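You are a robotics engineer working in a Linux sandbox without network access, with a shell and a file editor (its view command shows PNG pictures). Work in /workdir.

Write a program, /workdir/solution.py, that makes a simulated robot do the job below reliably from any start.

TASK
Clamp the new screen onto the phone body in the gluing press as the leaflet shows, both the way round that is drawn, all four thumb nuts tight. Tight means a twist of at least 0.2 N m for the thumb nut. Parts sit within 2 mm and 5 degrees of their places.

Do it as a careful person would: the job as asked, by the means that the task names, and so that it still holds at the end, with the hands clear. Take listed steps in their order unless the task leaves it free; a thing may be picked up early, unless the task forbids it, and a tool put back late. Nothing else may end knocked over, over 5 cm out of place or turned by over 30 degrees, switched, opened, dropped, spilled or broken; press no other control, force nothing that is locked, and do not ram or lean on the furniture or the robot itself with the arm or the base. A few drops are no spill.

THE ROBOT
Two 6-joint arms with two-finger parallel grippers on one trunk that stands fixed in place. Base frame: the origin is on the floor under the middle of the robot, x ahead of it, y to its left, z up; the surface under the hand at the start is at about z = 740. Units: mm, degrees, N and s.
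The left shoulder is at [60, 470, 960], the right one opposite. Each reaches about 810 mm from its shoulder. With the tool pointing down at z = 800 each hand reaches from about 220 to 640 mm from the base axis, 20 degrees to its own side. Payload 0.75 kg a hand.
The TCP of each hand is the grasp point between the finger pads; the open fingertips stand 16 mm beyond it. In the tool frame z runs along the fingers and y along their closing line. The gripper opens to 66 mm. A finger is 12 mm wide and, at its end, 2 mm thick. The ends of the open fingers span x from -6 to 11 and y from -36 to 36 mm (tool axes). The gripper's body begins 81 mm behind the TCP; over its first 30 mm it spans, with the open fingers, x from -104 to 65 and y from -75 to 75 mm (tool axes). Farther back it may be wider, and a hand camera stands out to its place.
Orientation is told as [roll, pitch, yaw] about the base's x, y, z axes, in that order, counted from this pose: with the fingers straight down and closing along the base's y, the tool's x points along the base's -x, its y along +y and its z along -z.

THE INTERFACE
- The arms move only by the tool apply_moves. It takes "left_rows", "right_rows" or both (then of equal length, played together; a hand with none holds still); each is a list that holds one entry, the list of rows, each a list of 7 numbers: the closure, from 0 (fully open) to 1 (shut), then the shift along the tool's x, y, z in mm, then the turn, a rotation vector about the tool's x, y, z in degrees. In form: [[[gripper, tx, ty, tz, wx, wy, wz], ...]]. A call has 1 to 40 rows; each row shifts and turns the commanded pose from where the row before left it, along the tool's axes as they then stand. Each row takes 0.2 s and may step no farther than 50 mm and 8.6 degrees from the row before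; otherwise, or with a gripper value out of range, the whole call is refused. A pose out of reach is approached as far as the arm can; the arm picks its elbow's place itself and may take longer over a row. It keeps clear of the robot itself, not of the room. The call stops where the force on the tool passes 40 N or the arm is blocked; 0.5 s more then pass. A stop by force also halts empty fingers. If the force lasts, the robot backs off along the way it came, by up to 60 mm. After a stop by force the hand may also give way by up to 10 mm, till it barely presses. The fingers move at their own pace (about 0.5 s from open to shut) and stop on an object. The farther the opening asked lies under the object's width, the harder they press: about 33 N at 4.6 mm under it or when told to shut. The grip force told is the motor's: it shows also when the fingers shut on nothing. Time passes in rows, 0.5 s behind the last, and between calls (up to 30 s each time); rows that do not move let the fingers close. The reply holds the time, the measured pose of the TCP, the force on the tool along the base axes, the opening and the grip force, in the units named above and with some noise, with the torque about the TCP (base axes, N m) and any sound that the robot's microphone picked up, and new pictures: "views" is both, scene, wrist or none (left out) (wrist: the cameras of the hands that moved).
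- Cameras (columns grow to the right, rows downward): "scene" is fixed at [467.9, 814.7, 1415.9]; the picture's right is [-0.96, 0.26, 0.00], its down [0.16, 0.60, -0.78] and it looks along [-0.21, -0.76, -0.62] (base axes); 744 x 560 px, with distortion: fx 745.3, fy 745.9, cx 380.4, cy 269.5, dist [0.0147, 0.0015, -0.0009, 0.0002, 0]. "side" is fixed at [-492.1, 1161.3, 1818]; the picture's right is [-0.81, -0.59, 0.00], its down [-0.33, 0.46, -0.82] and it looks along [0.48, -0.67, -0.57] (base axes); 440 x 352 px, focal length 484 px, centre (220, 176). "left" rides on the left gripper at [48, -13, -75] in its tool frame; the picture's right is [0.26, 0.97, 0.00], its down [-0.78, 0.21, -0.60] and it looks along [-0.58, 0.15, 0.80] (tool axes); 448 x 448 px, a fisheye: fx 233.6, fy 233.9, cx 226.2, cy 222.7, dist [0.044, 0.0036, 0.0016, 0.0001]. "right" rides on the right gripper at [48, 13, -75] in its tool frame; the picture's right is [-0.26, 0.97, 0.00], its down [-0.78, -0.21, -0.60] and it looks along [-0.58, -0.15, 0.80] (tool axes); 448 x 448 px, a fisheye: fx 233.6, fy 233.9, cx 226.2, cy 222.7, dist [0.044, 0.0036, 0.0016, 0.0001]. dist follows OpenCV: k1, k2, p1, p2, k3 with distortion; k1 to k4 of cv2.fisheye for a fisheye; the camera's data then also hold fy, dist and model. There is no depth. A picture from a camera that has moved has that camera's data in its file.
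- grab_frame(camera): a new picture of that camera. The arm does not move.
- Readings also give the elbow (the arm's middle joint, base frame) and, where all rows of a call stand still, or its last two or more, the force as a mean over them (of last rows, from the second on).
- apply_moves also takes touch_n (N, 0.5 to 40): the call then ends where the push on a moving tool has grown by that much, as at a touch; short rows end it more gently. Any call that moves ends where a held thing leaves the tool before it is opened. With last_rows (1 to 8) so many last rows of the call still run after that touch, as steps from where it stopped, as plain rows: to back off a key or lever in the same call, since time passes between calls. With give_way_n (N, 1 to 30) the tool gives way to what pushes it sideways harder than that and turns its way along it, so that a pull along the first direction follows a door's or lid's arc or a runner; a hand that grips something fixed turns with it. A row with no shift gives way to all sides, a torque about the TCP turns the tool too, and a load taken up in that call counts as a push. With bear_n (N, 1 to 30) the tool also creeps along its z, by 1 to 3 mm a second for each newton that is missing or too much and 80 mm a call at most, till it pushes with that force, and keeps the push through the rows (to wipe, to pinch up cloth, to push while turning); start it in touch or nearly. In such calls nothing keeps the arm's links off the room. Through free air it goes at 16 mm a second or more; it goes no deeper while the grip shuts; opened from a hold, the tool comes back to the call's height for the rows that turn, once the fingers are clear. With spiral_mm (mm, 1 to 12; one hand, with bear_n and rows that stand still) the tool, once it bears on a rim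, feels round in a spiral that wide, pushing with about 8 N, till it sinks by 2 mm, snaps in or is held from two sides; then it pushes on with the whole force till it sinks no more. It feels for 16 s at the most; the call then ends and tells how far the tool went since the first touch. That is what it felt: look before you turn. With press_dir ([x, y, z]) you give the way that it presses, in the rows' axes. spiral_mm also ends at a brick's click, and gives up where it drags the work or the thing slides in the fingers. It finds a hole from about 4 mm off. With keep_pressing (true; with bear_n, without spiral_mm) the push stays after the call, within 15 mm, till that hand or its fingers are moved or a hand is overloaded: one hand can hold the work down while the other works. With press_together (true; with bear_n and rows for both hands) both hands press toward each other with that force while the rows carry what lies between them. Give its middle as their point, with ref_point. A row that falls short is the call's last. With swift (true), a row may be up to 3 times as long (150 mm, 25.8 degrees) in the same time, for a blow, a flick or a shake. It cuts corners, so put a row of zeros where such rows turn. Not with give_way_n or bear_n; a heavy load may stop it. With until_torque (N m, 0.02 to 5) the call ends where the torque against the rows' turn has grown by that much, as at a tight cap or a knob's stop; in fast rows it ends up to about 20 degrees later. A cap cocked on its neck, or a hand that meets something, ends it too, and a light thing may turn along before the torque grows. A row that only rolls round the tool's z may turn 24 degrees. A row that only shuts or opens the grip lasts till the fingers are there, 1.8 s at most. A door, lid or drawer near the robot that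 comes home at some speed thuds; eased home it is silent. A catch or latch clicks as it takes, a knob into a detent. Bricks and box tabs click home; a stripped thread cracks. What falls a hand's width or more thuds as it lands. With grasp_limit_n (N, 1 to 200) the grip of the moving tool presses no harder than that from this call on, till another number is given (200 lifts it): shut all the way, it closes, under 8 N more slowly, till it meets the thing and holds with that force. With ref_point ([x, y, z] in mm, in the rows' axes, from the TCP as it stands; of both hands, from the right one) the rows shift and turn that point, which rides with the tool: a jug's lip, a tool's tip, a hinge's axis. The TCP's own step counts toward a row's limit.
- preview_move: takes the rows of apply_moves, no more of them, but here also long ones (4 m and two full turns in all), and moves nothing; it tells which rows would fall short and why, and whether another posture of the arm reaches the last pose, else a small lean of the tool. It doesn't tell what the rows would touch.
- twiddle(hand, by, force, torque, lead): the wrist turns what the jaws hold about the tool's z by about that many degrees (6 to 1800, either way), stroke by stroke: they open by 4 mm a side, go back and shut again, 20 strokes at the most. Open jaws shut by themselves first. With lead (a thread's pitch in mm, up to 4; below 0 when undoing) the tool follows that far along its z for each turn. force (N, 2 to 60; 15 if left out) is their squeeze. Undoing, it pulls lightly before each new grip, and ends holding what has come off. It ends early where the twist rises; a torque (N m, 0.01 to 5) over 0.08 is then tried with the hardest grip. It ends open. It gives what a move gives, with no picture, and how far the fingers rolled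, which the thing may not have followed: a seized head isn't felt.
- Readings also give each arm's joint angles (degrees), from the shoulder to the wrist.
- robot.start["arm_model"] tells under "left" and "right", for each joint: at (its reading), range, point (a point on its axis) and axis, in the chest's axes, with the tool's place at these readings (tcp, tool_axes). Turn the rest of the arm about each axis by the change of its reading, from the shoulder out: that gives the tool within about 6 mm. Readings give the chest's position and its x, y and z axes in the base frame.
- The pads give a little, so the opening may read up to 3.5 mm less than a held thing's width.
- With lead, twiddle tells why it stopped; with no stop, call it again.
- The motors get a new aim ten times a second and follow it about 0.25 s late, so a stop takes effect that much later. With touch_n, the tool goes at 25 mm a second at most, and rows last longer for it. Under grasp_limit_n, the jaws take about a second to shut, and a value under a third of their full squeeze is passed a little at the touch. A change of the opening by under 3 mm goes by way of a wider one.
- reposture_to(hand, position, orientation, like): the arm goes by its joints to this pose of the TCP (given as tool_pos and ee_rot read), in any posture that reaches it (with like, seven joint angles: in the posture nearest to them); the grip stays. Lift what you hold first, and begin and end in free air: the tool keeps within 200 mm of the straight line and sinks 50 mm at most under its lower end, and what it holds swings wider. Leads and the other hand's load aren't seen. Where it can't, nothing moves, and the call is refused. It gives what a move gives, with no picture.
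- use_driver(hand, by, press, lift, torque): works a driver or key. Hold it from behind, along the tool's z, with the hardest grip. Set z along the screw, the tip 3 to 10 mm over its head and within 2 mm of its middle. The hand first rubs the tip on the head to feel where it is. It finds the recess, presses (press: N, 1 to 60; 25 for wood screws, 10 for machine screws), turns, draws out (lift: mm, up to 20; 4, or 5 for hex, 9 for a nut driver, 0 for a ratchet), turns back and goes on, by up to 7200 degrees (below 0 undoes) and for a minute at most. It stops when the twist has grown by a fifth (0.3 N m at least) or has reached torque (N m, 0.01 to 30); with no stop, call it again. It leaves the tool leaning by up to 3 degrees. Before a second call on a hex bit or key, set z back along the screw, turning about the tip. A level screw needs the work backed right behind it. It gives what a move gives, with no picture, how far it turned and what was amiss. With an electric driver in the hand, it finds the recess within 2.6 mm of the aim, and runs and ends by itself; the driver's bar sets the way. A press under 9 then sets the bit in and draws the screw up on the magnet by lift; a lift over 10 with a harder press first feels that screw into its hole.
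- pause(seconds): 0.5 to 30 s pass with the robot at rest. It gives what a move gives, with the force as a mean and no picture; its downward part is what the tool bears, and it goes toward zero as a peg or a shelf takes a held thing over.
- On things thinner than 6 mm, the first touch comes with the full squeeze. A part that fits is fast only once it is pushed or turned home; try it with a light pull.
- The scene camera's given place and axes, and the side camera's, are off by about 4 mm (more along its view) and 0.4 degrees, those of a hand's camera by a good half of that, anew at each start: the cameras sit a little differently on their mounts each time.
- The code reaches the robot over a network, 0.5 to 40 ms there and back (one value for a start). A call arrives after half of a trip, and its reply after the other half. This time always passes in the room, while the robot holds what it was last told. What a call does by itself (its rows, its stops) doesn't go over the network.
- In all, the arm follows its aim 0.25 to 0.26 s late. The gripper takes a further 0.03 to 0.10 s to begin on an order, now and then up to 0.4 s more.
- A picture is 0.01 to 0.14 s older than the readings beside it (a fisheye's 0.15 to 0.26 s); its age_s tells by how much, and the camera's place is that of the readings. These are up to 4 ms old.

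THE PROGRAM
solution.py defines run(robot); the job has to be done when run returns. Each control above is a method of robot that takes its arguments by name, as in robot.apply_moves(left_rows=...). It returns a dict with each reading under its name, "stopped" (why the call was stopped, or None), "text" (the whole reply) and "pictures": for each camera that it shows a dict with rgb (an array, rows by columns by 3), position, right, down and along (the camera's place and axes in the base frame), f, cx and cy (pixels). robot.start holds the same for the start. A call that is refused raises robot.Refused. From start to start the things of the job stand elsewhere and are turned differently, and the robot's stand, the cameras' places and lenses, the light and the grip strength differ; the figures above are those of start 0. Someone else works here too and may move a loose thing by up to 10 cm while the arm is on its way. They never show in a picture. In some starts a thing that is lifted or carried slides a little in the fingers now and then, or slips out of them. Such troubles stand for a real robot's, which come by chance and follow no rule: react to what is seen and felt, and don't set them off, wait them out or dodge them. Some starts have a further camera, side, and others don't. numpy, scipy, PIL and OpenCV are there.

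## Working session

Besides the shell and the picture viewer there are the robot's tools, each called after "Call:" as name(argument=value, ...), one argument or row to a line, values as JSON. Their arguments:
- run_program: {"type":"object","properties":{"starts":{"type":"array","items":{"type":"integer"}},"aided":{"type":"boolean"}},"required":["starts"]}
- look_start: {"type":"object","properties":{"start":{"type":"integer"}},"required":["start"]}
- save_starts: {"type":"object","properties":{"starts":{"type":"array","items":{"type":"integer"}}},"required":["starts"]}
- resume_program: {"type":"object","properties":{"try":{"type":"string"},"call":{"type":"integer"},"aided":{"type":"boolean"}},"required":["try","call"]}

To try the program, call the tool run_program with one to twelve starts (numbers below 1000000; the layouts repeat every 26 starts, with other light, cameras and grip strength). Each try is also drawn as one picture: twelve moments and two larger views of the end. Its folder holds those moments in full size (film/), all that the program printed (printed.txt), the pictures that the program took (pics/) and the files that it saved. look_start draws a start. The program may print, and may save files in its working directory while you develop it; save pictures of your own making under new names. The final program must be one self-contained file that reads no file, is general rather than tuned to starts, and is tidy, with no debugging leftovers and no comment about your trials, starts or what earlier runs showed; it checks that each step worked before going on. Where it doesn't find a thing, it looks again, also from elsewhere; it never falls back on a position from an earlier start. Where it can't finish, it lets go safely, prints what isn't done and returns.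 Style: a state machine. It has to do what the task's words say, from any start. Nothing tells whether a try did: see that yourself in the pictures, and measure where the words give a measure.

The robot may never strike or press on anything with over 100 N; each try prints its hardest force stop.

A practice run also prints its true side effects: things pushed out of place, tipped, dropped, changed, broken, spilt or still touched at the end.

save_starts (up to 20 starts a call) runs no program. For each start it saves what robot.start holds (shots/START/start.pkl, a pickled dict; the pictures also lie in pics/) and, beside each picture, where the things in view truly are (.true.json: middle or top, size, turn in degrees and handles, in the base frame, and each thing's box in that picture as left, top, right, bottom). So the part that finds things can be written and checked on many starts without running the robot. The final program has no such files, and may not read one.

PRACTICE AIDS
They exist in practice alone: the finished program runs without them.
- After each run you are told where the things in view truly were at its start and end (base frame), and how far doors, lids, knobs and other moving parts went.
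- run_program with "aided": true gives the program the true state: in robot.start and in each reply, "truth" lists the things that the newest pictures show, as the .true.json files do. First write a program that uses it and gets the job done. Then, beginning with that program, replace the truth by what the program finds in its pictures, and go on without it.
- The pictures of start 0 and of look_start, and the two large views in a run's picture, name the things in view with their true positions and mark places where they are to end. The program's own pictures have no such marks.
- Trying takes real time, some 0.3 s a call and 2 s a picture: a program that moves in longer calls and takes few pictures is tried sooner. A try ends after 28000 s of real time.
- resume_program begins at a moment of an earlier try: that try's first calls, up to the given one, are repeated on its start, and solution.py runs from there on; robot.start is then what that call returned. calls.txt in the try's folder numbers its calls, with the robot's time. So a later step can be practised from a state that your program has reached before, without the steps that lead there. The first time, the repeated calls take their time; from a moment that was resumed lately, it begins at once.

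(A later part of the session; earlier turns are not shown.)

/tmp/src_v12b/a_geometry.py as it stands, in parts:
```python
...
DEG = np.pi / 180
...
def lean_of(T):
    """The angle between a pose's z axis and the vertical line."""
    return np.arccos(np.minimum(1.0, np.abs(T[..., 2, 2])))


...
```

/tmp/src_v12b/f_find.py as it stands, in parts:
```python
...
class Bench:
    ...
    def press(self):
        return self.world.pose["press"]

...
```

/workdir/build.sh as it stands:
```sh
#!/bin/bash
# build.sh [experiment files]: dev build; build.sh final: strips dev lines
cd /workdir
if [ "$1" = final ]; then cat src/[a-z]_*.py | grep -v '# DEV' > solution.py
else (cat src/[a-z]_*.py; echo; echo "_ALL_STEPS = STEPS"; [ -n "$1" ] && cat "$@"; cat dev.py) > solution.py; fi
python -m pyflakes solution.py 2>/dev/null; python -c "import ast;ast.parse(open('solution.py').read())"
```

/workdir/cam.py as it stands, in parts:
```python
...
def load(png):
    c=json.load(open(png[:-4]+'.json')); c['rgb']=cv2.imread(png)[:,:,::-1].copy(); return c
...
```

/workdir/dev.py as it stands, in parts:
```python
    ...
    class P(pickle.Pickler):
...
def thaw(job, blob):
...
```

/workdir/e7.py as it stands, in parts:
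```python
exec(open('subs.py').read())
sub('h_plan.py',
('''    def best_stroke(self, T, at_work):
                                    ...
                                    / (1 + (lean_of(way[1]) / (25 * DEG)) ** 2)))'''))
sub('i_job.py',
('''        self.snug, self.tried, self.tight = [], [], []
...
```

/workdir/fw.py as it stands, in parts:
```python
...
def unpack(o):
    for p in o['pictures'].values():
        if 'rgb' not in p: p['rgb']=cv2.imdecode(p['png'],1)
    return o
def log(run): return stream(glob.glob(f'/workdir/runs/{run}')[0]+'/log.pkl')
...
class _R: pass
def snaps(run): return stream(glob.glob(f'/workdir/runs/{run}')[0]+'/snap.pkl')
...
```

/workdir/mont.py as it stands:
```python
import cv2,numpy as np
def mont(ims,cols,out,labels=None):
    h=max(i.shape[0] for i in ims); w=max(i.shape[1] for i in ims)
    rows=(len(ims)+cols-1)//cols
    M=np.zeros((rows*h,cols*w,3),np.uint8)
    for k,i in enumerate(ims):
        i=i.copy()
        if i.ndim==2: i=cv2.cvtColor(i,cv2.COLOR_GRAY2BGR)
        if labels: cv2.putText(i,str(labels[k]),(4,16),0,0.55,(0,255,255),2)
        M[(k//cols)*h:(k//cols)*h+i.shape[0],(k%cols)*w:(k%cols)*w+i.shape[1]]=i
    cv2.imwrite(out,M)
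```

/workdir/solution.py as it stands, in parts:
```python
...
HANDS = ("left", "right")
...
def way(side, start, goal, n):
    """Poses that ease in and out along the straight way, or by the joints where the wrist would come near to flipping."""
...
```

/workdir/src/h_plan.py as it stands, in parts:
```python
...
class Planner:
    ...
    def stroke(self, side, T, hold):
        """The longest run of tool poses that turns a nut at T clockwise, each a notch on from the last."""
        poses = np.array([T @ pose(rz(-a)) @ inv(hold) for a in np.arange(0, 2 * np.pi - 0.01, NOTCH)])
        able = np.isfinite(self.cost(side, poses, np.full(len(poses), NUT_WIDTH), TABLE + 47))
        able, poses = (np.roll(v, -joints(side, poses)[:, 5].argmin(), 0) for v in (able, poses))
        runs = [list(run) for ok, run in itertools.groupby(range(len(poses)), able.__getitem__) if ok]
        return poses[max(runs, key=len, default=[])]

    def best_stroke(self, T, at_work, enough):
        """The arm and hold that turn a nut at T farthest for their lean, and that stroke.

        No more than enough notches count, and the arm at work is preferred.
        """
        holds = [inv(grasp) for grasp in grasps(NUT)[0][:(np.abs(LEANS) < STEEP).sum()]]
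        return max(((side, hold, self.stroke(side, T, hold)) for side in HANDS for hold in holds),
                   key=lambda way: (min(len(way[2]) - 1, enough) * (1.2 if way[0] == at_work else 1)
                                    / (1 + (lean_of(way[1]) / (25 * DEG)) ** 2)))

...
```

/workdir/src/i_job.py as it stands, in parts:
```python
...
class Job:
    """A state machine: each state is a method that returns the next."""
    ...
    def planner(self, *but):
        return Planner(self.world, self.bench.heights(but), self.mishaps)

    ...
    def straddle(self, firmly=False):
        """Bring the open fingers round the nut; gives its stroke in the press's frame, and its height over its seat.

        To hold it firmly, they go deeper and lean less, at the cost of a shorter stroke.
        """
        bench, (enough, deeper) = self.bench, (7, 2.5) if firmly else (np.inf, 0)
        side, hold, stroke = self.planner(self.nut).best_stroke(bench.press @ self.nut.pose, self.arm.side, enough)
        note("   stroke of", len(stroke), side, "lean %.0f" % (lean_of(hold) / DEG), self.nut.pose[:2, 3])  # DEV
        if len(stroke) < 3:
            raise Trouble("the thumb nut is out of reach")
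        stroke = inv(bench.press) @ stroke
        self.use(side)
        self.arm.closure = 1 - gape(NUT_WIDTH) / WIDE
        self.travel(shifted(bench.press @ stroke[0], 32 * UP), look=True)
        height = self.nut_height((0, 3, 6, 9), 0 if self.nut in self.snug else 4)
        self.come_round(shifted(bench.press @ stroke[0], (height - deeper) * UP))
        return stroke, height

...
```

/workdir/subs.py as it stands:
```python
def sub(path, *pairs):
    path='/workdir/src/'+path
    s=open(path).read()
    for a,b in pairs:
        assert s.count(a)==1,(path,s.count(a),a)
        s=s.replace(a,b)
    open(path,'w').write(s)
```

```bash
cd /workdir; python -m pyflakes --version; cat > unused.py <<'E'
import ast,re
src=open('solution.py').read();T=ast.parse(src)
for f in ast.walk(T):
    if isinstance(f,ast.FunctionDef):
        st={n.id for n in ast.walk(f) if isinstance(n,ast.Name) and isinstance(n.ctx,ast.Store)}|{a.arg for a in f.args.args}
        ld={n.id for n in ast.walk(f) if isinstance(n,ast.Name) and isinstance(n.ctx,ast.Load)}
        u=st-ld-{'_','self'}
        if u: print('local',f.name,u)
    if isinstance(f,(ast.FunctionDef,ast.ClassDef)) and len(re.findall(r'\b'+f.name+r'\b',src))<2: print('def',f.name)
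for n in ast.walk(T):
    if isinstance(n,ast.Name) and isinstance(n.ctx,ast.Store) and n.id.isupper() and len(re.findall(r'\b'+n.id+r'\b',src))<2: print('const',n.id)
    if isinstance(n,ast.Attribute) and isinstance(n.ctx,ast.Store) and len(re.findall(r'\b'+n.attr+r'\b',src))<2: print('attr',n.attr)
for m in 'contextlib copy functools itertools replace dataclass ConvexHull Rotation linear_sum_assignment'.split():
    if len(re.findall(r'\b'+m+r'\b',src))<2: print('import',m)
print(max(map(len,src.split('\n'))))
E
python unused.py; grep -n -i "start [0-9]\|trial\|run 0\|earlier\|TODO\|print(" solution.py; grep -n "#" solution.py | grep -v -- "-----" | cut -c1-170
```

```text
def __post_init__
local straddle {'hold'}
135
1494:                print(f"Recovering: {trouble}")
1502:            print("Thumb nuts tightened to", ", ".join(f"{twist:.2f}" for twist in self.twists.values()), "N m")
1506:                print(f"Not done: {len(left)} x {left[0].kind.name}")
211:# One finger as convex pieces in the tool's frame, y counted from its gripping face.
603:    area: tuple             # the patch's least and greatest area
604:    period: float           # the turn after which the thing looks the same; 0 if it is round
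605:    rest: float             # the likeliest height of its underside
606:    gate: float = 0.0       # the height in the press at which it meets what guides it
607:    grips: tuple = ()       # x, y and the tool's yaw (degrees) in the thing's frame, the width, and a cost
608:    band: tuple = (0, 0)    # the heights on the thing between which the fingertips hold it
609:    squeeze: float = 200.0  # the hardest that the fingers may press it (N)
652:ASKEW = 8.0     # the cost of a grip that turns the thing as it closes, and so serves only to draw it out
697:# A tipped washer's side is as bright as its face, so that its whole outline shows.
716:    fallen: bool = False        # it may lie askew, and higher than usual
717:    misplaced: bool = False     # it is in the press, and was seen not to sit right
724:# The leaflet's steps, each with its places in the press, whose arrow points along -x.
744:# What shows well of the parts once the plate is on.
771:# Colours as lightness in per cent of the table's, and as the two tints less the table's.
780:RAISED = (0, 1, 16, 32, 48)     # how much higher than usual a fallen thing may lie
781:CLOSE = 220.0                   # the distance within which a camera shows how a small thing lies
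1104:    SENSES = {"left": (-1, 1, 1, -1, 1, -1), "right": (1, 1, 1, 1, 1, 1)}   # how the robot counts each joint
1301:FORK, BEHIND = 12, 16   # to push a flat part, the fingers open as for this width and come down so far behind its end
1302:STEEP = 50 * DEG    # a grasp that leans more suits only a nut, to draw it out or to right it
1471:    RELAY_COST = 6.0                # the cost of setting a thing down to take it anew
1472:    CHANGE_COST = 2.5               # the cost of leaving a thing to the other arm after a close look
1473:    FAR_OUT = 5.0                   # the cost of setting the plate in, beyond which the press is drawn nearer
1474:    CAUGHT = 9.0                    # the force (N) with which a nut on its thread holds the hand down
1475:    PATIENCE = 16                   # setbacks in a row before giving up
1476:    SNUG, TIGHT, AIMED = 0.1, 0.27, 0.35    # twists of a nut (N m): run down, tight with a margin, and aimed for
python3.13: No module named pyflakes
```

```bash
cd /workdir; cat fw.py | head -30; cat > t150.py <<'E'
exec(open('fw.py').read())
for r,ns in (('030_start163',(990,1577,2102)),('030_start161',(0,)),('030_start174',(0,)),('030_start153',(0,))):
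    S=[s for s in snaps(r) if s[1]=='tighten']
    with open(f'runs/{r}/log.pkl','rb') as f: L0=unpack(pickle.load(f))
    for n in ns:
        s=[s for s in S if s[0]>=n][0];rr=_R();rr.start=L0;J=Job(rr);thaw(J,s[2]);P=J.planner(J.nut);T=J.bench.press@J.nut.pose
        print(r[4:],s[0],[(a,round(lean_of(h)/DEG),len(st)) for e in (np.inf,7) for a,h,st in [P.best_stroke(T,J.arm.side,e)]])
E
./build.sh; python t150.py; ./build.sh final
```

```text
import glob,pickle,sys,time,os
for _f in sorted(glob.glob('/workdir/src/[a-z]_*.py')): exec(compile(open(_f).read(),_f,'exec'))
from mont import mont
np.set_printoptions(precision=2,suppress=True,linewidth=180)
def draw(v,sc=2,crop=None,gam=.7):
    im=(255*(v.lens['rgb'][:,:,::-1]/255.)**gam).astype(np.uint8)
    im=cv2.resize(im,None,fx=sc,fy=sc,interpolation=cv2.INTER_CUBIC)
    uv,ok=v.debug[:2]
    for u,a in zip(uv,ok): cv2.circle(im,tuple(((u+.5)*sc*16-8).astype(int)),14,(0,255,0) if a else (0,0,255),-1,cv2.LINE_AA,4)
    if crop:
        c=((uv.min(0)+uv.max(0))/2*sc).astype(int);r=int(crop*sc)
        im=cv2.copyMakeBorder(im,r,r,r,r,0)[c[1]:c[1]+2*r,c[0]:c[0]+2*r]
    return im
def rect(v,X,z,x0,x1,y0,y1,s,gam=.8):
    xs,ys=np.meshgrid(np.arange(x0,x1,1/s),np.arange(y1,y0,-1/s))
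    uv=v.project(carry(X,np.stack([xs,ys,xs*0+z],-1)))
    im=View.sample(np.ascontiguousarray(v.lens['rgb'][:,:,::-1]),uv,cv2.INTER_CUBIC)
    return (255*(im/255.)**gam).astype(np.uint8)
def note(*a,**k): pass
def keep(*a,**k): pass
def stream(p):
    out=[]
    for q in sorted(glob.glob(p+'*')):
        with open(q,'rb') as f:
            while True:
                try: out.append(pickle.load(f))
                except (EOFError,pickle.UnpicklingError): break
    return out
def unpack(o):
    for p in o['pictures'].values():
start163 990 [('left', 27, 14), ('left', 21, 10)]
start163 1577 [('left', 21, 10), ('left', 21, 10)]
start163 2102 [('left', 33, 13), ('left', 27, 10)]
start161 1014 [('right', 27, 13), ('right', 21, 10)]
start174 821 [('right', 7, 24), ('right', 0, 16)]
start153 805 [('left', 14, 13), ('left', 14, 13)]
```

```bash
cd /workdir; cat > e8.py <<'E'
exec(open('subs.py').read())
sub('h_plan.py',
('''        """The arm and hold that turn a nut at T farthest for their lean, and that stroke.
''','''        """The arm that turns a nut at T farthest for its lean, and that stroke.
'''),
('''        return max(((side, hold, self.stroke(side, T, hold)) for side in HANDS for hold in holds),
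                   key=lambda way: (min(len(way[2]) - 1, enough) * (1.2 if way[0] == at_work else 1)
                                    / (1 + (lean_of(way[1]) / (25 * DEG)) ** 2)))''',
'''        ways = [(side, self.stroke(side, T, hold), lean_of(hold)) for side in HANDS for hold in holds]
        worth = lambda side, stroke, lean: (min(len(stroke) - 1, enough) * (1.2 if side == at_work else 1)
                                            / (1 + (lean / (25 * DEG)) ** 2))
        return max(ways, key=lambda way: worth(*way))[:2]'''))
sub('i_job.py',
('side, hold, stroke = self.planner(self.nut)','side, stroke = self.planner(self.nut)'),
('(lean_of(hold) / DEG), self.nut.pose','(lean_of(stroke[0]) / DEG if len(stroke) else 0), self.nut.pose'))
E
python e8.py; sed -i 's/lean_of(h)/lean_of(st[0])/; s/for a,h,st in/for a,st in/' t150.py; ./build.sh; python t150.py; ./build.sh final; python unused.py; cat > undef.py <<'E'
import symtable,builtins,importlib.util
s=importlib.util.spec_from_file_location('sol','solution.py');m=importlib.util.module_from_spec(s);import sys;sys.modules['sol']=m;s.loader.exec_module(m)
def walk(t):
    for y in t.get_symbols():
        if y.is_global() and y.is_referenced() and not hasattr(m,y.get_name()) and not hasattr(builtins,y.get_name()): print('undefined',t.get_name(),y.get_name())
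    for c in t.get_children(): walk(c)
walk(symtable.symtable(open('solution.py').read(),'s','exec'));print('checked')
E
python undef.py; echo; cat src/[a-z]_*.py | grep '# DEV' | grep -v '^ *note(' | cut -c1-150; cp -r src /tmp/src_v13; cp solution.py /tmp/final_v13.py
```

```text
start163 990 [('left', 27, 14), ('left', 21, 10)]
start163 1577 [('left', 21, 10), ('left', 21, 10)]
start163 2102 [('left', 33, 13), ('left', 27, 10)]
start161 1014 [('right', 27, 13), ('right', 21, 10)]
start174 821 [('right', 7, 24), ('right', 0, 16)]
start153 805 [('left', 14, 13), ('left', 14, 13)]
def __post_init__
135
undefined top x
undefined top z
undefined top y
undefined top sx
undefined top sy
undefined top stud
undefined top r
undefined top top
undefined top hole
undefined top k
undefined top lean
undefined top sign
checked

        self.debug = fit.debug = (uv, agree, miss, edges, n, target, found)  # DEV
        trace(view, "find", kind, fit, inside - around)  # DEV
        trace(view, "follow", kind, best, motion_of(inv(X0) @ best.X))  # DEV
            snapshot(self, state)  # DEV
        trace(view, "hold", kind, fit, motion_of(inv(X0) @ fit.X))  # DEV
        trace(view, "check", kind, fit, motion_of(inv(X0) @ fit.X))  # DEV
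```

Call:
run_program(
  starts=[163,192,193,194,195,196,197,198,199,200,201,202],
)

```text
start 163: the program ran to its end; ended at 1937 s after 1414 calls; force stops 0; side effects: none; picture: runs/031_start163/film.png
truly, at the start (base frame, mm): press base middle [508.0, 125.0, 767.0], turned -84.0 degrees; corner block middle [478.0, -210.0, 748.0], turned -171.0 degrees; nylon washer middle [331.0, -112.0, 755.0], turned -90.0 degrees; corner block middle [338.0, -46.0, 753.0], turned -27.0 degrees; nylon washer middle [397.0, -112.0, 755.0], turned -90.0 degrees; corner block middle [575.0, -144.0, 752.0], turned -4.0 degrees; nylon washer middle [463.0, -112.0, 755.0], turned -90.0 degrees; corner block middle [654.0, -217.0, 748.0], turned -37.0 degrees; nylon washer middle [529.0, -112.0, 755.0], turned -90.0 degrees; silicone pad middle [339.0, 377.0, 755.0], turned 2.0 degrees; silicone pad middle [493.0, 382.0, 755.0], turned 2.0 degrees; phone body middle [496.0, 292.0, 757.0], turned -178.0 degrees; new screen middle [342.0, 287.0, 754.0], turned -178.0 degrees; pressure plate middle [351.0, 98.0, 756.0], turned -92.0 degrees; thumb nut middle [407.0, -70.0, 752.0], turned 30.0 degrees; thumb nut middle [316.0, -201.0, 747.0], turned -135.0 degrees
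truly, at the end (base frame, mm): press base middle [501.0, 127.0, 767.0], turned -87.0 degrees; corner block middle [476.0, 64.0, 762.0], turned -176.0 degrees; nylon washer middle [463.0, 218.0, 785.0], turned -97.0 degrees; corner block middle [533.0, 66.0, 762.0], turned -87.0 degrees; nylon washer middle [540.0, 38.0, 785.0], turned -68.0 degrees; corner block middle [469.0, 188.0, 762.0], turned 93.0 degrees; nylon washer middle [472.0, 34.0, 785.0], turned -22.0 degrees; corner block middle [526.0, 191.0, 762.0], turned 3.0 degrees; nylon washer middle [530.0, 221.0, 785.0], turned -8.0 degrees; silicone pad middle [502.0, 128.0, 772.0], turned 93.0 degrees; silicone pad middle [501.0, 127.0, 756.0], turned -87.0 degrees; phone body middle [501.0, 128.0, 763.0], turned -87.0 degrees; new screen middle [500.0, 128.0, 768.0], turned -87.0 degrees; pressure plate middle [500.0, 127.0, 791.0], turned 93.0 degrees; thumb nut middle [540.0, 37.0, 794.0], turned 81.0 degrees; thumb nut middle [462.0, 217.0, 794.0], turned 67.0 degrees
Recovering: the left arm was stopped: stopped in row 11 (left hand): the held thing left the tool; the commanded pose is now the measured one
Recovering: the left arm was stopped: stopped in row 2 (left hand): the held thing left the tool; the commanded pose is now the measured one
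Thumb nuts tightened to 0.37, 0.37, 0.29, 0.39 N m

start 192: the program ran to its end; ended at 1654 s after 1127 calls; force stops 1, the hardest at 40 N; side effects: none; picture: runs/031_start192/film.png
truly, at the start (base frame, mm): press base middle [505.0, 15.0, 767.0], turned -90.0 degrees; corner block middle [406.0, -299.0, 748.0], turned 174.0 degrees; nylon washer middle [331.0, -212.0, 755.0], turned -90.0 degrees; corner block middle [298.0, -302.0, 748.0], turned -115.0 degrees; nylon washer middle [397.0, -212.0, 755.0], turned -90.0 degrees; corner block middle [661.0, -240.0, 748.0], turned 141.0 degrees; nylon washer middle [463.0, -212.0, 755.0], turned -90.0 degrees; corner block middle [502.0, -122.0, 753.0], turned 99.0 degrees; nylon washer middle [529.0, -212.0, 755.0], turned -90.0 degrees; silicone pad middle [354.0, 283.0, 755.0], turned -4.0 degrees; silicone pad middle [507.0, 273.0, 755.0], turned -4.0 degrees; phone body middle [501.0, 183.0, 757.0], turned 176.0 degrees; new screen middle [348.0, 194.0, 754.0], turned 176.0 degrees; pressure plate middle [336.0, 10.0, 756.0], turned -95.0 degrees; thumb nut middle [356.0, -289.0, 747.0], turned -93.0 degrees; thumb nut middle [721.0, -242.0, 747.0], turned -172.0 degrees
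truly, at the end (base frame, mm): press base middle [497.0, 15.0, 767.0], turned -92.0 degrees; corner block middle [523.0, -48.0, 762.0], turned -92.0 degrees; nylon washer middle [528.0, -77.0, 785.0], turned -51.0 degrees; corner block middle [467.0, -46.0, 762.0], turned 178.0 degrees; nylon washer middle [460.0, -75.0, 785.0], turned -117.0 degrees; corner block middle [527.0, 77.0, 762.0], turned -2.0 degrees; nylon washer middle [534.0, 106.0, 785.0], turned -11.0 degrees; corner block middle [471.0, 78.0, 762.0], turned 88.0 degrees; nylon washer middle [466.0, 109.0, 785.0], turned -26.0 degrees; silicone pad middle [497.0, 15.0, 756.0], turned 88.0 degrees; silicone pad middle [498.0, 16.0, 772.0], turned -92.0 degrees; phone body middle [497.0, 15.0, 763.0], turned -92.0 degrees; new screen middle [496.0, 15.0, 768.0], turned -92.0 degrees; pressure plate middle [496.0, 16.0, 791.0], turned -92.0 degrees; thumb nut middle [460.0, -76.0, 794.0], turned 101.0 degrees; thumb nut middle [465.0, 108.0, 794.0], turned -117.0 degrees
Recovering: the washer is not where it was
Recovering: the right arm was stopped: stopped in row 2 (right hand): the force on the tool passed its limit at 40 N (the readings are from after the stop); the commanded pose is now the measured one
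Thumb nuts tightened to 0.35, 0.35, 0.37, 0.38 N m

start 193: the program ran to its end; ended at 1481 s after 982 calls; force stops 0; side effects: none; picture: runs/031_start193/film.png
truly, at the start (base frame, mm): press base middle [470.0, 58.0, 767.0], turned -87.0 degrees; corner block middle [400.0, -122.0, 753.0], turned 101.0 degrees; nylon washer middle [281.0, -162.0, 755.0], turned -90.0 degrees; corner block middle [346.0, -101.0, 753.0], turned 0.0 degrees; nylon washer middle [347.0, -162.0, 755.0], turned -90.0 degrees; corner block middle [502.0, -257.0, 748.0], turned -68.0 degrees; nylon washer middle [413.0, -162.0, 755.0], turned -90.0 degrees; corner block middle [472.0, -113.0, 753.0], turned -170.0 degrees; nylon washer middle [479.0, -162.0, 755.0], turned -90.0 degrees; silicone pad middle [303.0, 336.0, 755.0], turned 0.0 degrees; silicone pad middle [457.0, 336.0, 755.0], turned 0.0 degrees; phone body middle [457.0, 246.0, 757.0], turned -180.0 degrees; new screen middle [303.0, 246.0, 754.0], turned -180.0 degrees; pressure plate middle [299.0, 56.0, 756.0], turned -90.0 degrees; thumb nut middle [293.0, -232.0, 750.0], turned -57.0 degrees; thumb nut middle [397.0, -255.0, 747.0], turned 82.0 degrees
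truly, at the end (base frame, mm): press base middle [462.0, 58.0, 767.0], turned -90.0 degrees; corner block middle [434.0, 121.0, 762.0], turned 89.0 degrees; nylon washer middle [428.0, -33.0, 785.0], turned -110.0 degrees; corner block middle [491.0, 120.0, 762.0], turned 0.0 degrees; nylon washer middle [497.0, 150.0, 785.0], turned -69.0 degrees; corner block middle [490.0, -4.0, 762.0], turned -90.0 degrees; nylon washer middle [429.0, 151.0, 785.0], turned -6.0 degrees; corner block middle [434.0, -4.0, 762.0], turned 180.0 degrees; nylon washer middle [495.0, -33.0, 785.0], turned -80.0 degrees; silicone pad middle [462.0, 59.0, 772.0], turned 90.0 degrees; silicone pad middle [461.0, 59.0, 756.0], turned 90.0 degrees; phone body middle [462.0, 59.0, 763.0], turned -90.0 degrees; new screen middle [462.0, 58.0, 768.0], turned -90.0 degrees; pressure plate middle [463.0, 59.0, 791.0], turned -90.0 degrees; thumb nut middle [496.0, -34.0, 794.0], turned 127.0 degrees; thumb nut middle [428.0, -34.0, 794.0], turned -92.0 degrees
Recovering: the silicone pad is not in the fingers
Recovering: the left arm was stopped: stopped in row 1 (left hand): the held thing left the tool; the commanded pose is now the measured one
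Recovering: the silicone pad is not where it was
Thumb nuts tightened to 0.29, 0.37, 0.37, 0.40 N m

start 194: the program ran to its end; ended at 520 s after 263 calls; force stops 0; side effects: none; picture: runs/031_start194/film.png
truly, at the start (base frame, mm): press base middle [484.0, -29.0, 767.0], turned -89.0 degrees; corner block middle [300.0, -207.0, 753.0], turned 22.0 degrees; nylon washer middle [323.0, -284.0, 755.0], turned -80.0 degrees; corner block middle [427.0, -180.0, 753.0], turned -84.0 degrees; nylon washer middle [388.0, -272.0, 755.0], turned -80.0 degrees; corner block middle [601.0, -352.0, 748.0], turned 142.0 degrees; nylon washer middle [453.0, -261.0, 755.0], turned -80.0 degrees; corner block middle [317.0, -330.0, 753.0], turned 147.0 degrees; nylon washer middle [518.0, -250.0, 755.0], turned -80.0 degrees; silicone pad middle [358.0, 225.0, 755.0], turned 0.0 degrees; silicone pad middle [512.0, 225.0, 755.0], turned 0.0 degrees; phone body middle [512.0, 135.0, 757.0], turned -180.0 degrees; new screen middle [358.0, 135.0, 754.0], turned -180.0 degrees; pressure plate middle [343.0, -19.0, 756.0], turned -93.0 degrees; thumb nut middle [573.0, -189.0, 747.0], turned -173.0 degrees; thumb nut middle [473.0, -328.0, 750.0], turned 26.0 degrees
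truly, at the end (base frame, mm): press base middle [483.0, -29.0, 767.0], turned -88.0 degrees; corner block middle [510.0, 35.0, 762.0], turned 1.0 degrees; nylon washer middle [323.0, -284.0, 755.0], turned -80.0 degrees; corner block middle [513.0, -90.0, 762.0], turned -89.0 degrees; nylon washer middle [388.0, -272.0, 755.0], turned -80.0 degrees; corner block middle [457.0, -92.0, 762.0], turned -178.0 degrees; nylon washer middle [453.0, -261.0, 755.0], turned -80.0 degrees; corner block middle [453.0, 33.0, 762.0], turned 92.0 degrees; nylon washer middle [518.0, -250.0, 755.0], turned -80.0 degrees; silicone pad middle [397.0, 147.0, 758.0], turned 17.0 degrees; silicone pad middle [482.0, -28.0, 756.0], turned -88.0 degrees; phone body middle [483.0, -28.0, 763.0], turned -89.0 degrees; new screen middle [360.0, 142.0, 754.0], turned -174.0 degrees; pressure plate middle [344.0, -22.0, 756.0], turned -93.0 degrees; thumb nut middle [573.0, -189.0, 747.0], turned -173.0 degrees; thumb nut middle [473.0, -328.0, 750.0], turned 26.0 degrees
Recovering: the left arm was stopped: stopped in row 12 (left hand): the held thing left the tool; the commanded pose is now the measured one
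Recovering: the left arm was stopped: stopped in row 14 (left hand): the held thing left the tool; the commanded pose is now the measured one
Recovering: the fingers missed the screen
Not done: 1 x screen
Not done: 1 x silicone pad
Not done: 1 x pressure plate
Not done: 4 x washer
Not done: 4 x thumb nut

start 195: the program ran to its end; ended at 1457 s after 1005 calls; force stops 0; side effects: none; picture: runs/031_start195/film.png
truly, at the start (base frame, mm): press base middle [463.0, 121.0, 767.0], turned -94.0 degrees; corner block middle [270.0, -193.0, 748.0], turned -136.0 degrees; nylon washer middle [281.0, -112.0, 755.0], turned -90.0 degrees; corner block middle [310.0, -68.0, 753.0], turned 107.0 degrees; nylon washer middle [347.0, -112.0, 755.0], turned -90.0 degrees; corner block middle [396.0, -32.0, 753.0], turned -33.0 degrees; nylon washer middle [413.0, -112.0, 755.0], turned -90.0 degrees; corner block middle [463.0, -58.0, 753.0], turned 64.0 degrees; nylon washer middle [479.0, -112.0, 755.0], turned -90.0 degrees; silicone pad middle [308.0, 375.0, 755.0], turned 0.0 degrees; silicone pad middle [462.0, 375.0, 755.0], turned 0.0 degrees; phone body middle [462.0, 285.0, 757.0], turned -180.0 degrees; new screen middle [308.0, 285.0, 754.0], turned -180.0 degrees; pressure plate middle [300.0, 102.0, 756.0], turned -87.0 degrees; thumb nut middle [431.0, -165.0, 752.0], turned -39.0 degrees; thumb nut middle [349.0, -204.0, 747.0], turned -87.0 degrees
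truly, at the end (base frame, mm): press base middle [455.0, 122.0, 767.0], turned -94.0 degrees; corner block middle [423.0, 62.0, 762.0], turned 176.0 degrees; nylon washer middle [494.0, 212.0, 785.0], turned -55.0 degrees; corner block middle [431.0, 186.0, 762.0], turned 86.0 degrees; nylon washer middle [415.0, 32.0, 785.0], turned -104.0 degrees; corner block middle [479.0, 58.0, 762.0], turned -94.0 degrees; nylon washer middle [427.0, 216.0, 785.0], turned -45.0 degrees; corner block middle [487.0, 182.0, 762.0], turned -4.0 degrees; nylon washer middle [483.0, 28.0, 785.0], turned -70.0 degrees; silicone pad middle [455.0, 123.0, 772.0], turned -93.0 degrees; silicone pad middle [455.0, 122.0, 756.0], turned -94.0 degrees; phone body middle [455.0, 121.0, 763.0], turned -94.0 degrees; new screen middle [454.0, 123.0, 768.0], turned -94.0 degrees; pressure plate middle [454.0, 122.0, 791.0], turned -94.0 degrees; thumb nut middle [495.0, 212.0, 794.0], turned -152.0 degrees; thumb nut middle [427.0, 216.0, 794.0], turned 154.0 degrees
Recovering: the corner block is not where it was
Recovering: the thumb nut is not in the fingers
Recovering: the left arm was stopped: stopped in row 1 (left hand): the held thing left the tool; the commanded pose is now the measured one
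Thumb nuts tightened to 0.28, 0.31, 0.28, 0.37 N m

start 196: the program ran to its end; ended at 2049 s after 1456 calls; force stops 0; side effects: none; picture: runs/031_start196/film.png
truly, at the start (base frame, mm): press base middle [566.0, 7.0, 767.0], turned -88.0 degrees; corner block middle [403.0, -134.0, 753.0], turned -55.0 degrees; nylon washer middle [381.0, -212.0, 755.0], turned -90.0 degrees; corner block middle [685.0, -308.0, 748.0], turned 19.0 degrees; nylon washer middle [447.0, -212.0, 755.0], turned -90.0 degrees; corner block middle [507.0, -259.0, 753.0], turned -141.0 degrees; nylon washer middle [513.0, -212.0, 755.0], turned -90.0 degrees; corner block middle [580.0, -148.0, 753.0], turned 180.0 degrees; nylon washer middle [579.0, -212.0, 755.0], turned -90.0 degrees; silicone pad middle [396.0, 277.0, 755.0], turned 1.0 degrees; silicone pad middle [550.0, 279.0, 755.0], turned 1.0 degrees; phone body middle [550.0, 189.0, 757.0], turned -179.0 degrees; new screen middle [396.0, 187.0, 754.0], turned -179.0 degrees; pressure plate middle [424.0, 32.0, 756.0], turned -91.0 degrees; thumb nut middle [454.0, -138.0, 752.0], turned 163.0 degrees; thumb nut middle [415.0, -290.0, 747.0], turned 139.0 degrees
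truly, at the end (base frame, mm): press base middle [562.0, 12.0, 767.0], turned -95.0 degrees; corner block middle [596.0, 71.0, 762.0], turned -5.0 degrees; nylon washer middle [536.0, 106.0, 785.0], turned -106.0 degrees; corner block middle [540.0, 76.0, 762.0], turned 85.0 degrees; nylon washer middle [604.0, 101.0, 785.0], turned -17.0 degrees; corner block middle [585.0, -53.0, 762.0], turned -95.0 degrees; nylon washer middle [521.0, -76.0, 785.0], turned -62.0 degrees; corner block middle [529.0, -48.0, 762.0], turned 174.0 degrees; nylon washer middle [588.0, -82.0, 785.0], turned -88.0 degrees; silicone pad middle [563.0, 11.0, 756.0], turned 85.0 degrees; silicone pad middle [562.0, 13.0, 772.0], turned -95.0 degrees; phone body middle [563.0, 11.0, 763.0], turned -95.0 degrees; new screen middle [562.0, 11.0, 768.0], turned -95.0 degrees; pressure plate middle [563.0, 11.0, 791.0], turned -95.0 degrees; thumb nut middle [520.0, -77.0, 794.0], turned -148.0 degrees; thumb nut middle [536.0, 106.0, 794.0], turned -105.0 degrees
Recovering: the right arm was stopped: stopped in row 8 (right hand): the held thing left the tool; the commanded pose is now the measured one
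Recovering: the fingers missed the washer
Recovering: the left arm was stopped: stopped in row 1 (left hand): the held thing left the tool; the commanded pose is now the measured one
Thumb nuts tightened to 0.37, 0.30, 0.38, 0.28 N m

start 197: the program ran to its end; ended at 1728 s after 1212 calls; force stops 1, the hardest at 40 N; side effects: none; picture: runs/031_start197/film.png
truly, at the start (base frame, mm): press base middle [500.0, -23.0, 767.0], turned -88.0 degrees; corner block middle [372.0, -195.0, 753.0], turned -18.0 degrees; nylon washer middle [331.0, -262.0, 755.0], turned -90.0 degrees; corner block middle [384.0, -301.0, 753.0], turned -97.0 degrees; nylon washer middle [397.0, -262.0, 755.0], turned -90.0 degrees; corner block middle [449.0, -213.0, 753.0], turned 56.0 degrees; nylon washer middle [463.0, -262.0, 755.0], turned -90.0 degrees; corner block middle [542.0, -177.0, 753.0], turned -102.0 degrees; nylon washer middle [529.0, -262.0, 755.0], turned -90.0 degrees; silicone pad middle [366.0, 234.0, 755.0], turned -1.0 degrees; silicone pad middle [520.0, 233.0, 755.0], turned -1.0 degrees; phone body middle [519.0, 143.0, 757.0], turned 179.0 degrees; new screen middle [365.0, 144.0, 754.0], turned 179.0 degrees; pressure plate middle [342.0, -38.0, 756.0], turned -92.0 degrees; thumb nut middle [646.0, -326.0, 747.0], turned -1.0 degrees; thumb nut middle [305.0, -203.0, 752.0], turned 169.0 degrees
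truly, at the end (base frame, mm): press base middle [496.0, -24.0, 767.0], turned -89.0 degrees; corner block middle [467.0, 38.0, 762.0], turned 90.0 degrees; nylon washer middle [463.0, -117.0, 785.0], turned -132.0 degrees; corner block middle [523.0, 38.0, 762.0], turned 1.0 degrees; nylon washer middle [460.0, 67.0, 785.0], turned -9.0 degrees; corner block middle [469.0, -87.0, 762.0], turned -179.0 degrees; nylon washer middle [531.0, -116.0, 785.0], turned -83.0 degrees; corner block middle [525.0, -86.0, 762.0], turned -89.0 degrees; nylon washer middle [528.0, 68.0, 785.0], turned 65.0 degrees; silicone pad middle [495.0, -24.0, 756.0], turned 91.0 degrees; silicone pad middle [495.0, -24.0, 772.0], turned -89.0 degrees; phone body middle [496.0, -24.0, 763.0], turned -88.0 degrees; new screen middle [495.0, -25.0, 768.0], turned -89.0 degrees; pressure plate middle [495.0, -23.0, 791.0], turned -89.0 degrees; thumb nut middle [531.0, -116.0, 794.0], turned 133.0 degrees; thumb nut middle [529.0, 68.0, 794.0], turned -54.0 degrees
Recovering: the right arm was stopped: stopped in row 8 (right hand): the held thing left the tool; the commanded pose is now the measured one
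Recovering: the fingers missed the washer
Recovering: the fingers missed the washer
Recovering: the washer is not where it was
Recovering: the right arm was stopped: stopped in row 2 (right hand): the force on the tool passed its limit at 40 N (the readings are from after the stop); the commanded pose is now the measured one
Recovering: the thumb nut is not in the fingers
Recovering: the right arm was stopped: stopped in row 1 (right hand): the held thing left the tool; the commanded pose is now the measured one
Recovering: the left arm was stopped: stopped in row 11 (left hand): the held thing left the tool; the commanded pose is now the measured one
Thumb nuts tightened to 0.36, 0.35, 0.36, 0.37 N m

start 198: the program ran to its end; ended at 1574 s after 1044 calls; force stops 0; side effects: none; picture: runs/031_start198/film.png
truly, at the start (base frame, mm): press base middle [457.0, 18.0, 767.0], turned -93.0 degrees; corner block middle [296.0, -162.0, 753.0], turned 115.0 degrees; nylon washer middle [281.0, -212.0, 755.0], turned -90.0 degrees; corner block middle [359.0, -146.0, 753.0], turned -4.0 degrees; nylon washer middle [347.0, -212.0, 755.0], turned -90.0 degrees; corner block middle [410.0, -131.0, 753.0], turned 39.0 degrees; nylon washer middle [413.0, -212.0, 755.0], turned -90.0 degrees; corner block middle [482.0, -260.0, 753.0], turned -86.0 degrees; nylon washer middle [479.0, -212.0, 755.0], turned -90.0 degrees; silicone pad middle [309.0, 272.0, 755.0], turned -1.0 degrees; silicone pad middle [463.0, 271.0, 755.0], turned -1.0 degrees; phone body middle [462.0, 181.0, 757.0], turned 179.0 degrees; new screen middle [308.0, 182.0, 754.0], turned 179.0 degrees; pressure plate middle [300.0, 4.0, 756.0], turned -85.0 degrees;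 thumb nut middle [376.0, -298.0, 747.0], turned -6.0 degrees; thumb nut middle [565.0, -248.0, 747.0], turned 5.0 degrees
truly, at the end (base frame, mm): press base middle [450.0, 18.0, 767.0], turned -93.0 degrees; corner block middle [418.0, -43.0, 762.0], turned 177.0 degrees; nylon washer middle [488.0, 107.0, 785.0], turned -57.0 degrees; corner block middle [425.0, 82.0, 762.0], turned 87.0 degrees; nylon washer middle [411.0, -73.0, 785.0], turned -42.0 degrees; corner block middle [482.0, 78.0, 762.0], turned -3.0 degrees; nylon washer middle [479.0, -76.0, 785.0], turned -73.0 degrees; corner block middle [475.0, -46.0, 762.0], turned -93.0 degrees; nylon washer middle [421.0, 112.0, 785.0], turned -25.0 degrees; silicone pad middle [450.0, 17.0, 772.0], turned 87.0 degrees; silicone pad middle [450.0, 17.0, 756.0], turned -93.0 degrees; phone body middle [450.0, 17.0, 763.0], turned -93.0 degrees; new screen middle [451.0, 18.0, 768.0], turned -93.0 degrees; pressure plate middle [449.0, 17.0, 791.0], turned -93.0 degrees; thumb nut middle [479.0, -76.0, 794.0], turned -164.0 degrees; thumb nut middle [411.0, -72.0, 794.0], turned 129.0 degrees
Recovering: the thumb nut is not where it was
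Recovering: the left arm was stopped: stopped in row 8 (left hand): the held thing left the tool; the commanded pose is now the measured one
Recovering: the thumb nut is not where it was
Thumb nuts tightened to 0.31, 0.37, 0.33, 0.35 N m

start 199: the program ran to its end; ended at 1576 s after 1070 calls; force stops 0; side effects: none; picture: runs/031_start199/film.png
truly, at the start (base frame, mm): press base middle [507.0, 75.0, 767.0], turned -87.0 degrees; corner block middle [384.0, -256.0, 748.0], turned 169.0 degrees; nylon washer middle [321.0, -159.0, 755.0], turned -88.0 degrees; corner block middle [335.0, -88.0, 753.0], turned 68.0 degrees; nylon washer middle [386.0, -157.0, 755.0], turned -88.0 degrees; corner block middle [422.0, -83.0, 753.0], turned 152.0 degrees; nylon washer middle [452.0, -155.0, 755.0], turned -88.0 degrees; corner block middle [480.0, -94.0, 753.0], turned -155.0 degrees; nylon washer middle [518.0, -153.0, 755.0], turned -88.0 degrees; silicone pad middle [347.0, 326.0, 755.0], turned 1.0 degrees; silicone pad middle [501.0, 328.0, 755.0], turned 1.0 degrees; phone body middle [502.0, 238.0, 757.0], turned -179.0 degrees; new screen middle [348.0, 236.0, 754.0], turned -179.0 degrees; pressure plate middle [354.0, 70.0, 756.0], turned -104.0 degrees; thumb nut middle [406.0, -196.0, 752.0], turned 113.0 degrees; thumb nut middle [489.0, -256.0, 747.0], turned 64.0 degrees
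truly, at the end (base frame, mm): press base middle [502.0, 76.0, 767.0], turned -86.0 degrees; corner block middle [535.0, 15.0, 762.0], turned -86.0 degrees; corner block middle [526.0, 140.0, 762.0], turned 4.0 degrees; corner block middle [478.0, 11.0, 762.0], turned -176.0 degrees; nylon washer middle [475.0, -18.0, 785.0], turned -65.0 degrees; corner block middle [470.0, 136.0, 762.0], turned 94.0 degrees; nylon washer middle [542.0, -14.0, 785.0], turned -80.0 degrees; silicone pad middle [503.0, 76.0, 772.0], turned 94.0 degrees; silicone pad middle [502.0, 76.0, 756.0], turned -86.0 degrees; phone body middle [502.0, 75.0, 763.0], turned -85.0 degrees; new screen middle [501.0, 76.0, 768.0], turned -86.0 degrees; pressure plate middle [502.0, 75.0, 791.0], turned -87.0 degrees; thumb nut middle [530.0, 170.0, 794.0], turned -20.0 degrees; thumb nut middle [475.0, -19.0, 794.0], turned 147.0 degrees; thumb nut middle [542.0, -14.0, 794.0], turned -111.0 degrees; thumb nut middle [462.0, 165.0, 794.0], turned 153.0 degrees
Thumb nuts tightened to 0.35, 0.38, 0.30, 0.32 N m

start 200: the program ran to its end; ended at 1576 s after 1078 calls; force stops 0; side effects: none; picture: runs/031_start200/film.png
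truly, at the start (base frame, mm): press base middle [488.0, 20.0, 767.0], turned -88.0 degrees; corner block middle [312.0, -169.0, 753.0], turned 58.0 degrees; nylon washer middle [331.0, -212.0, 755.0], turned -90.0 degrees; corner block middle [396.0, -152.0, 753.0], turned 0.0 degrees; nylon washer middle [397.0, -212.0, 755.0], turned -90.0 degrees; corner block middle [453.0, -132.0, 753.0], turned -136.0 degrees; nylon washer middle [463.0, -212.0, 755.0], turned -90.0 degrees; corner block middle [530.0, -149.0, 753.0], turned 180.0 degrees; nylon washer middle [529.0, -212.0, 755.0], turned -90.0 degrees; silicone pad middle [342.0, 275.0, 755.0], turned 3.0 degrees; silicone pad middle [496.0, 283.0, 755.0], turned 3.0 degrees; phone body middle [501.0, 193.0, 757.0], turned -177.0 degrees; new screen middle [347.0, 185.0, 754.0], turned -177.0 degrees; pressure plate middle [344.0, 22.0, 756.0], turned -99.0 degrees; thumb nut middle [379.0, -257.0, 752.0], turned 90.0 degrees; thumb nut middle [469.0, -265.0, 752.0], turned 70.0 degrees
truly, at the end (base frame, mm): press base middle [482.0, 20.0, 767.0], turned -87.0 degrees; corner block middle [452.0, 81.0, 762.0], turned 93.0 degrees; nylon washer middle [444.0, 110.0, 785.0], turned -79.0 degrees; corner block middle [514.0, -41.0, 762.0], turned -87.0 degrees; nylon washer middle [453.0, -74.0, 785.0], turned 38.0 degrees; corner block middle [508.0, 83.0, 762.0], turned 3.0 degrees; nylon washer middle [520.0, -70.0, 785.0], turned -82.0 degrees; corner block middle [457.0, -44.0, 762.0], turned -177.0 degrees; nylon washer middle [512.0, 113.0, 785.0], turned -31.0 degrees; silicone pad middle [483.0, 19.0, 756.0], turned 93.0 degrees; silicone pad middle [483.0, 20.0, 772.0], turned -87.0 degrees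; phone body middle [483.0, 19.0, 763.0], turned -87.0 degrees; new screen middle [483.0, 20.0, 768.0], turned -87.0 degrees; pressure plate middle [482.0, 19.0, 791.0], turned -87.0 degrees; thumb nut middle [444.0, 110.0, 794.0], turned -61.0 degrees; thumb nut middle [453.0, -74.0, 794.0], turned -107.0 degrees
Thumb nuts tightened to 0.35, 0.39, 0.38, 0.35 N m

start 201: the program ran to its end; ended at 1475 s after 995 calls; force stops 0; side effects: none; picture: runs/031_start201/film.png
truly, at the start (base frame, mm): press base middle [458.0, 71.0, 767.0], turned -86.0 degrees; corner block middle [262.0, -108.0, 753.0], turned -40.0 degrees; nylon washer middle [281.0, -162.0, 755.0], turned -90.0 degrees; corner block middle [274.0, -256.0, 748.0], turned 85.0 degrees; nylon washer middle [347.0, -162.0, 755.0], turned -90.0 degrees; corner block middle [539.0, -211.0, 748.0], turned 178.0 degrees; nylon washer middle [413.0, -162.0, 755.0], turned -90.0 degrees; corner block middle [376.0, -211.0, 753.0], turned -7.0 degrees; nylon washer middle [479.0, -162.0, 755.0], turned -90.0 degrees; silicone pad middle [308.0, 332.0, 755.0], turned 1.0 degrees; silicone pad middle [462.0, 334.0, 755.0], turned 1.0 degrees; phone body middle [463.0, 244.0, 757.0], turned -179.0 degrees; new screen middle [309.0, 242.0, 754.0], turned -179.0 degrees; pressure plate middle [311.0, 67.0, 756.0], turned -95.0 degrees; thumb nut middle [400.0, -111.0, 752.0], turned 145.0 degrees; thumb nut middle [272.0, -209.0, 752.0], turned -97.0 degrees
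truly, at the end (base frame, mm): press base middle [446.0, 70.0, 767.0], turned -89.0 degrees; corner block middle [416.0, 132.0, 762.0], turned 91.0 degrees; nylon washer middle [415.0, -22.0, 785.0], turned -113.0 degrees; corner block middle [476.0, 9.0, 762.0], turned -89.0 degrees; nylon washer middle [478.0, 164.0, 785.0], turned -99.0 degrees; corner block middle [420.0, 7.0, 762.0], turned -178.0 degrees; nylon washer middle [410.0, 162.0, 785.0], turned -81.0 degrees; corner block middle [473.0, 134.0, 762.0], turned 2.0 degrees; nylon washer middle [483.0, -20.0, 785.0], turned -67.0 degrees; silicone pad middle [447.0, 71.0, 772.0], turned -89.0 degrees; silicone pad middle [447.0, 70.0, 756.0], turned -89.0 degrees; phone body middle [446.0, 71.0, 763.0], turned -88.0 degrees; new screen middle [446.0, 71.0, 768.0], turned -89.0 degrees; pressure plate middle [446.0, 71.0, 791.0], turned -89.0 degrees; thumb nut middle [410.0, 162.0, 794.0], turned -32.0 degrees; thumb nut middle [478.0, 163.0, 794.0], turned 91.0 degrees
Recovering: the fingers missed the washer
Thumb nuts tightened to 0.42, 0.37, 0.38, 0.39 N m

start 202: the program ran to its end; ended at 1454 s after 997 calls; force stops 0; side effects: none; picture: runs/031_start202/film.png
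truly, at the start (base frame, mm): press base middle [492.0, -36.0, 767.0], turned -89.0 degrees; corner block middle [385.0, -311.0, 753.0], turned 172.0 degrees; nylon washer middle [331.0, -262.0, 755.0], turned -90.0 degrees; corner block middle [537.0, -354.0, 748.0], turned 163.0 degrees; nylon washer middle [397.0, -262.0, 755.0], turned -90.0 degrees; corner block middle [298.0, -183.0, 753.0], turned 0.0 degrees; nylon washer middle [463.0, -262.0, 755.0], turned -90.0 degrees; corner block middle [412.0, -185.0, 753.0], turned -93.0 degrees; nylon washer middle [529.0, -262.0, 755.0], turned -90.0 degrees; silicone pad middle [366.0, 225.0, 755.0], turned -3.0 degrees; silicone pad middle [520.0, 218.0, 755.0], turned -3.0 degrees; phone body middle [516.0, 128.0, 757.0], turned 177.0 degrees; new screen middle [362.0, 135.0, 754.0], turned 177.0 degrees; pressure plate middle [323.0, -34.0, 756.0], turned -91.0 degrees; thumb nut middle [336.0, -302.0, 752.0], turned -118.0 degrees; thumb nut middle [451.0, -349.0, 747.0], turned 44.0 degrees
truly, at the end (base frame, mm): press base middle [485.0, -36.0, 767.0], turned -89.0 degrees; corner block middle [456.0, 25.0, 762.0], turned 91.0 degrees; nylon washer middle [517.0, 57.0, 785.0], turned -67.0 degrees; corner block middle [458.0, -99.0, 762.0], turned -179.0 degrees; corner block middle [512.0, 27.0, 762.0], turned 1.0 degrees; nylon washer middle [522.0, -127.0, 785.0], turned -19.0 degrees; corner block middle [515.0, -98.0, 762.0], turned -89.0 degrees; nylon washer middle [449.0, 55.0, 785.0], turned -24.0 degrees; silicone pad middle [486.0, -37.0, 756.0], turned 91.0 degrees; silicone pad middle [486.0, -36.0, 772.0], turned -89.0 degrees; phone body middle [486.0, -37.0, 763.0], turned -89.0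 degrees; new screen middle [485.0, -36.0, 768.0], turned -89.0 degrees; pressure plate middle [485.0, -36.0, 791.0], turned -89.0 degrees; thumb nut middle [454.0, -129.0, 794.0], turned 56.0 degrees; thumb nut middle [522.0, -127.0, 794.0], turned -152.0 degrees; thumb nut middle [517.0, 57.0, 794.0], turned -62.0 degrees
Thumb nuts tightened to 0.29, 0.38, 0.36, 0.37 N m
```

```bash
cd /workdir; cmp solution.py /tmp/final_v13.py && echo same; ls runs/031_start194 runs/031_start194/film; ls runs/031_start194/pics | tail -40 | tr '\n' ' '; tail -5 runs/031_start194/calls.txt
```

```text
same
runs/031_start194:
calls.txt
film
film.png
pics
printed.txt
solution.py

runs/031_start194/film:
00_0s.png
01_32s.png
02_60s.png
03_84s.png
04_105s.png
05_135s.png
06_170s.png
07_215s.png
08_277s.png
09_344s.png
10_434s.png
11_520s.png
268_left.json 268_left.png 269_left.json 269_left.png 281_left.json 281_left.png 282_left.json 282_left.png 283_left.json 283_left.png 285_left.json 285_left.png 286_left.json 286_left.png 287_left.json 287_left.png 288_left.json 288_left.png 289_left.json 289_left.png 292_right.json 292_right.png 293_right.json 293_right.png 294_right.json 294_right.png 296_left.json 296_left.png 297_left.json 297_left.png 299_left.json 299_left.png 300_left.json 300_left.png 302_right.json 302_right.png 303_right.json 303_right.png 305_right.json 305_right.png 259 507.4 s apply_moves
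260 509.7 s apply_moves
261 514.6 s apply_moves
262 517.4 s apply_moves
263 520.5 s apply_moves
```

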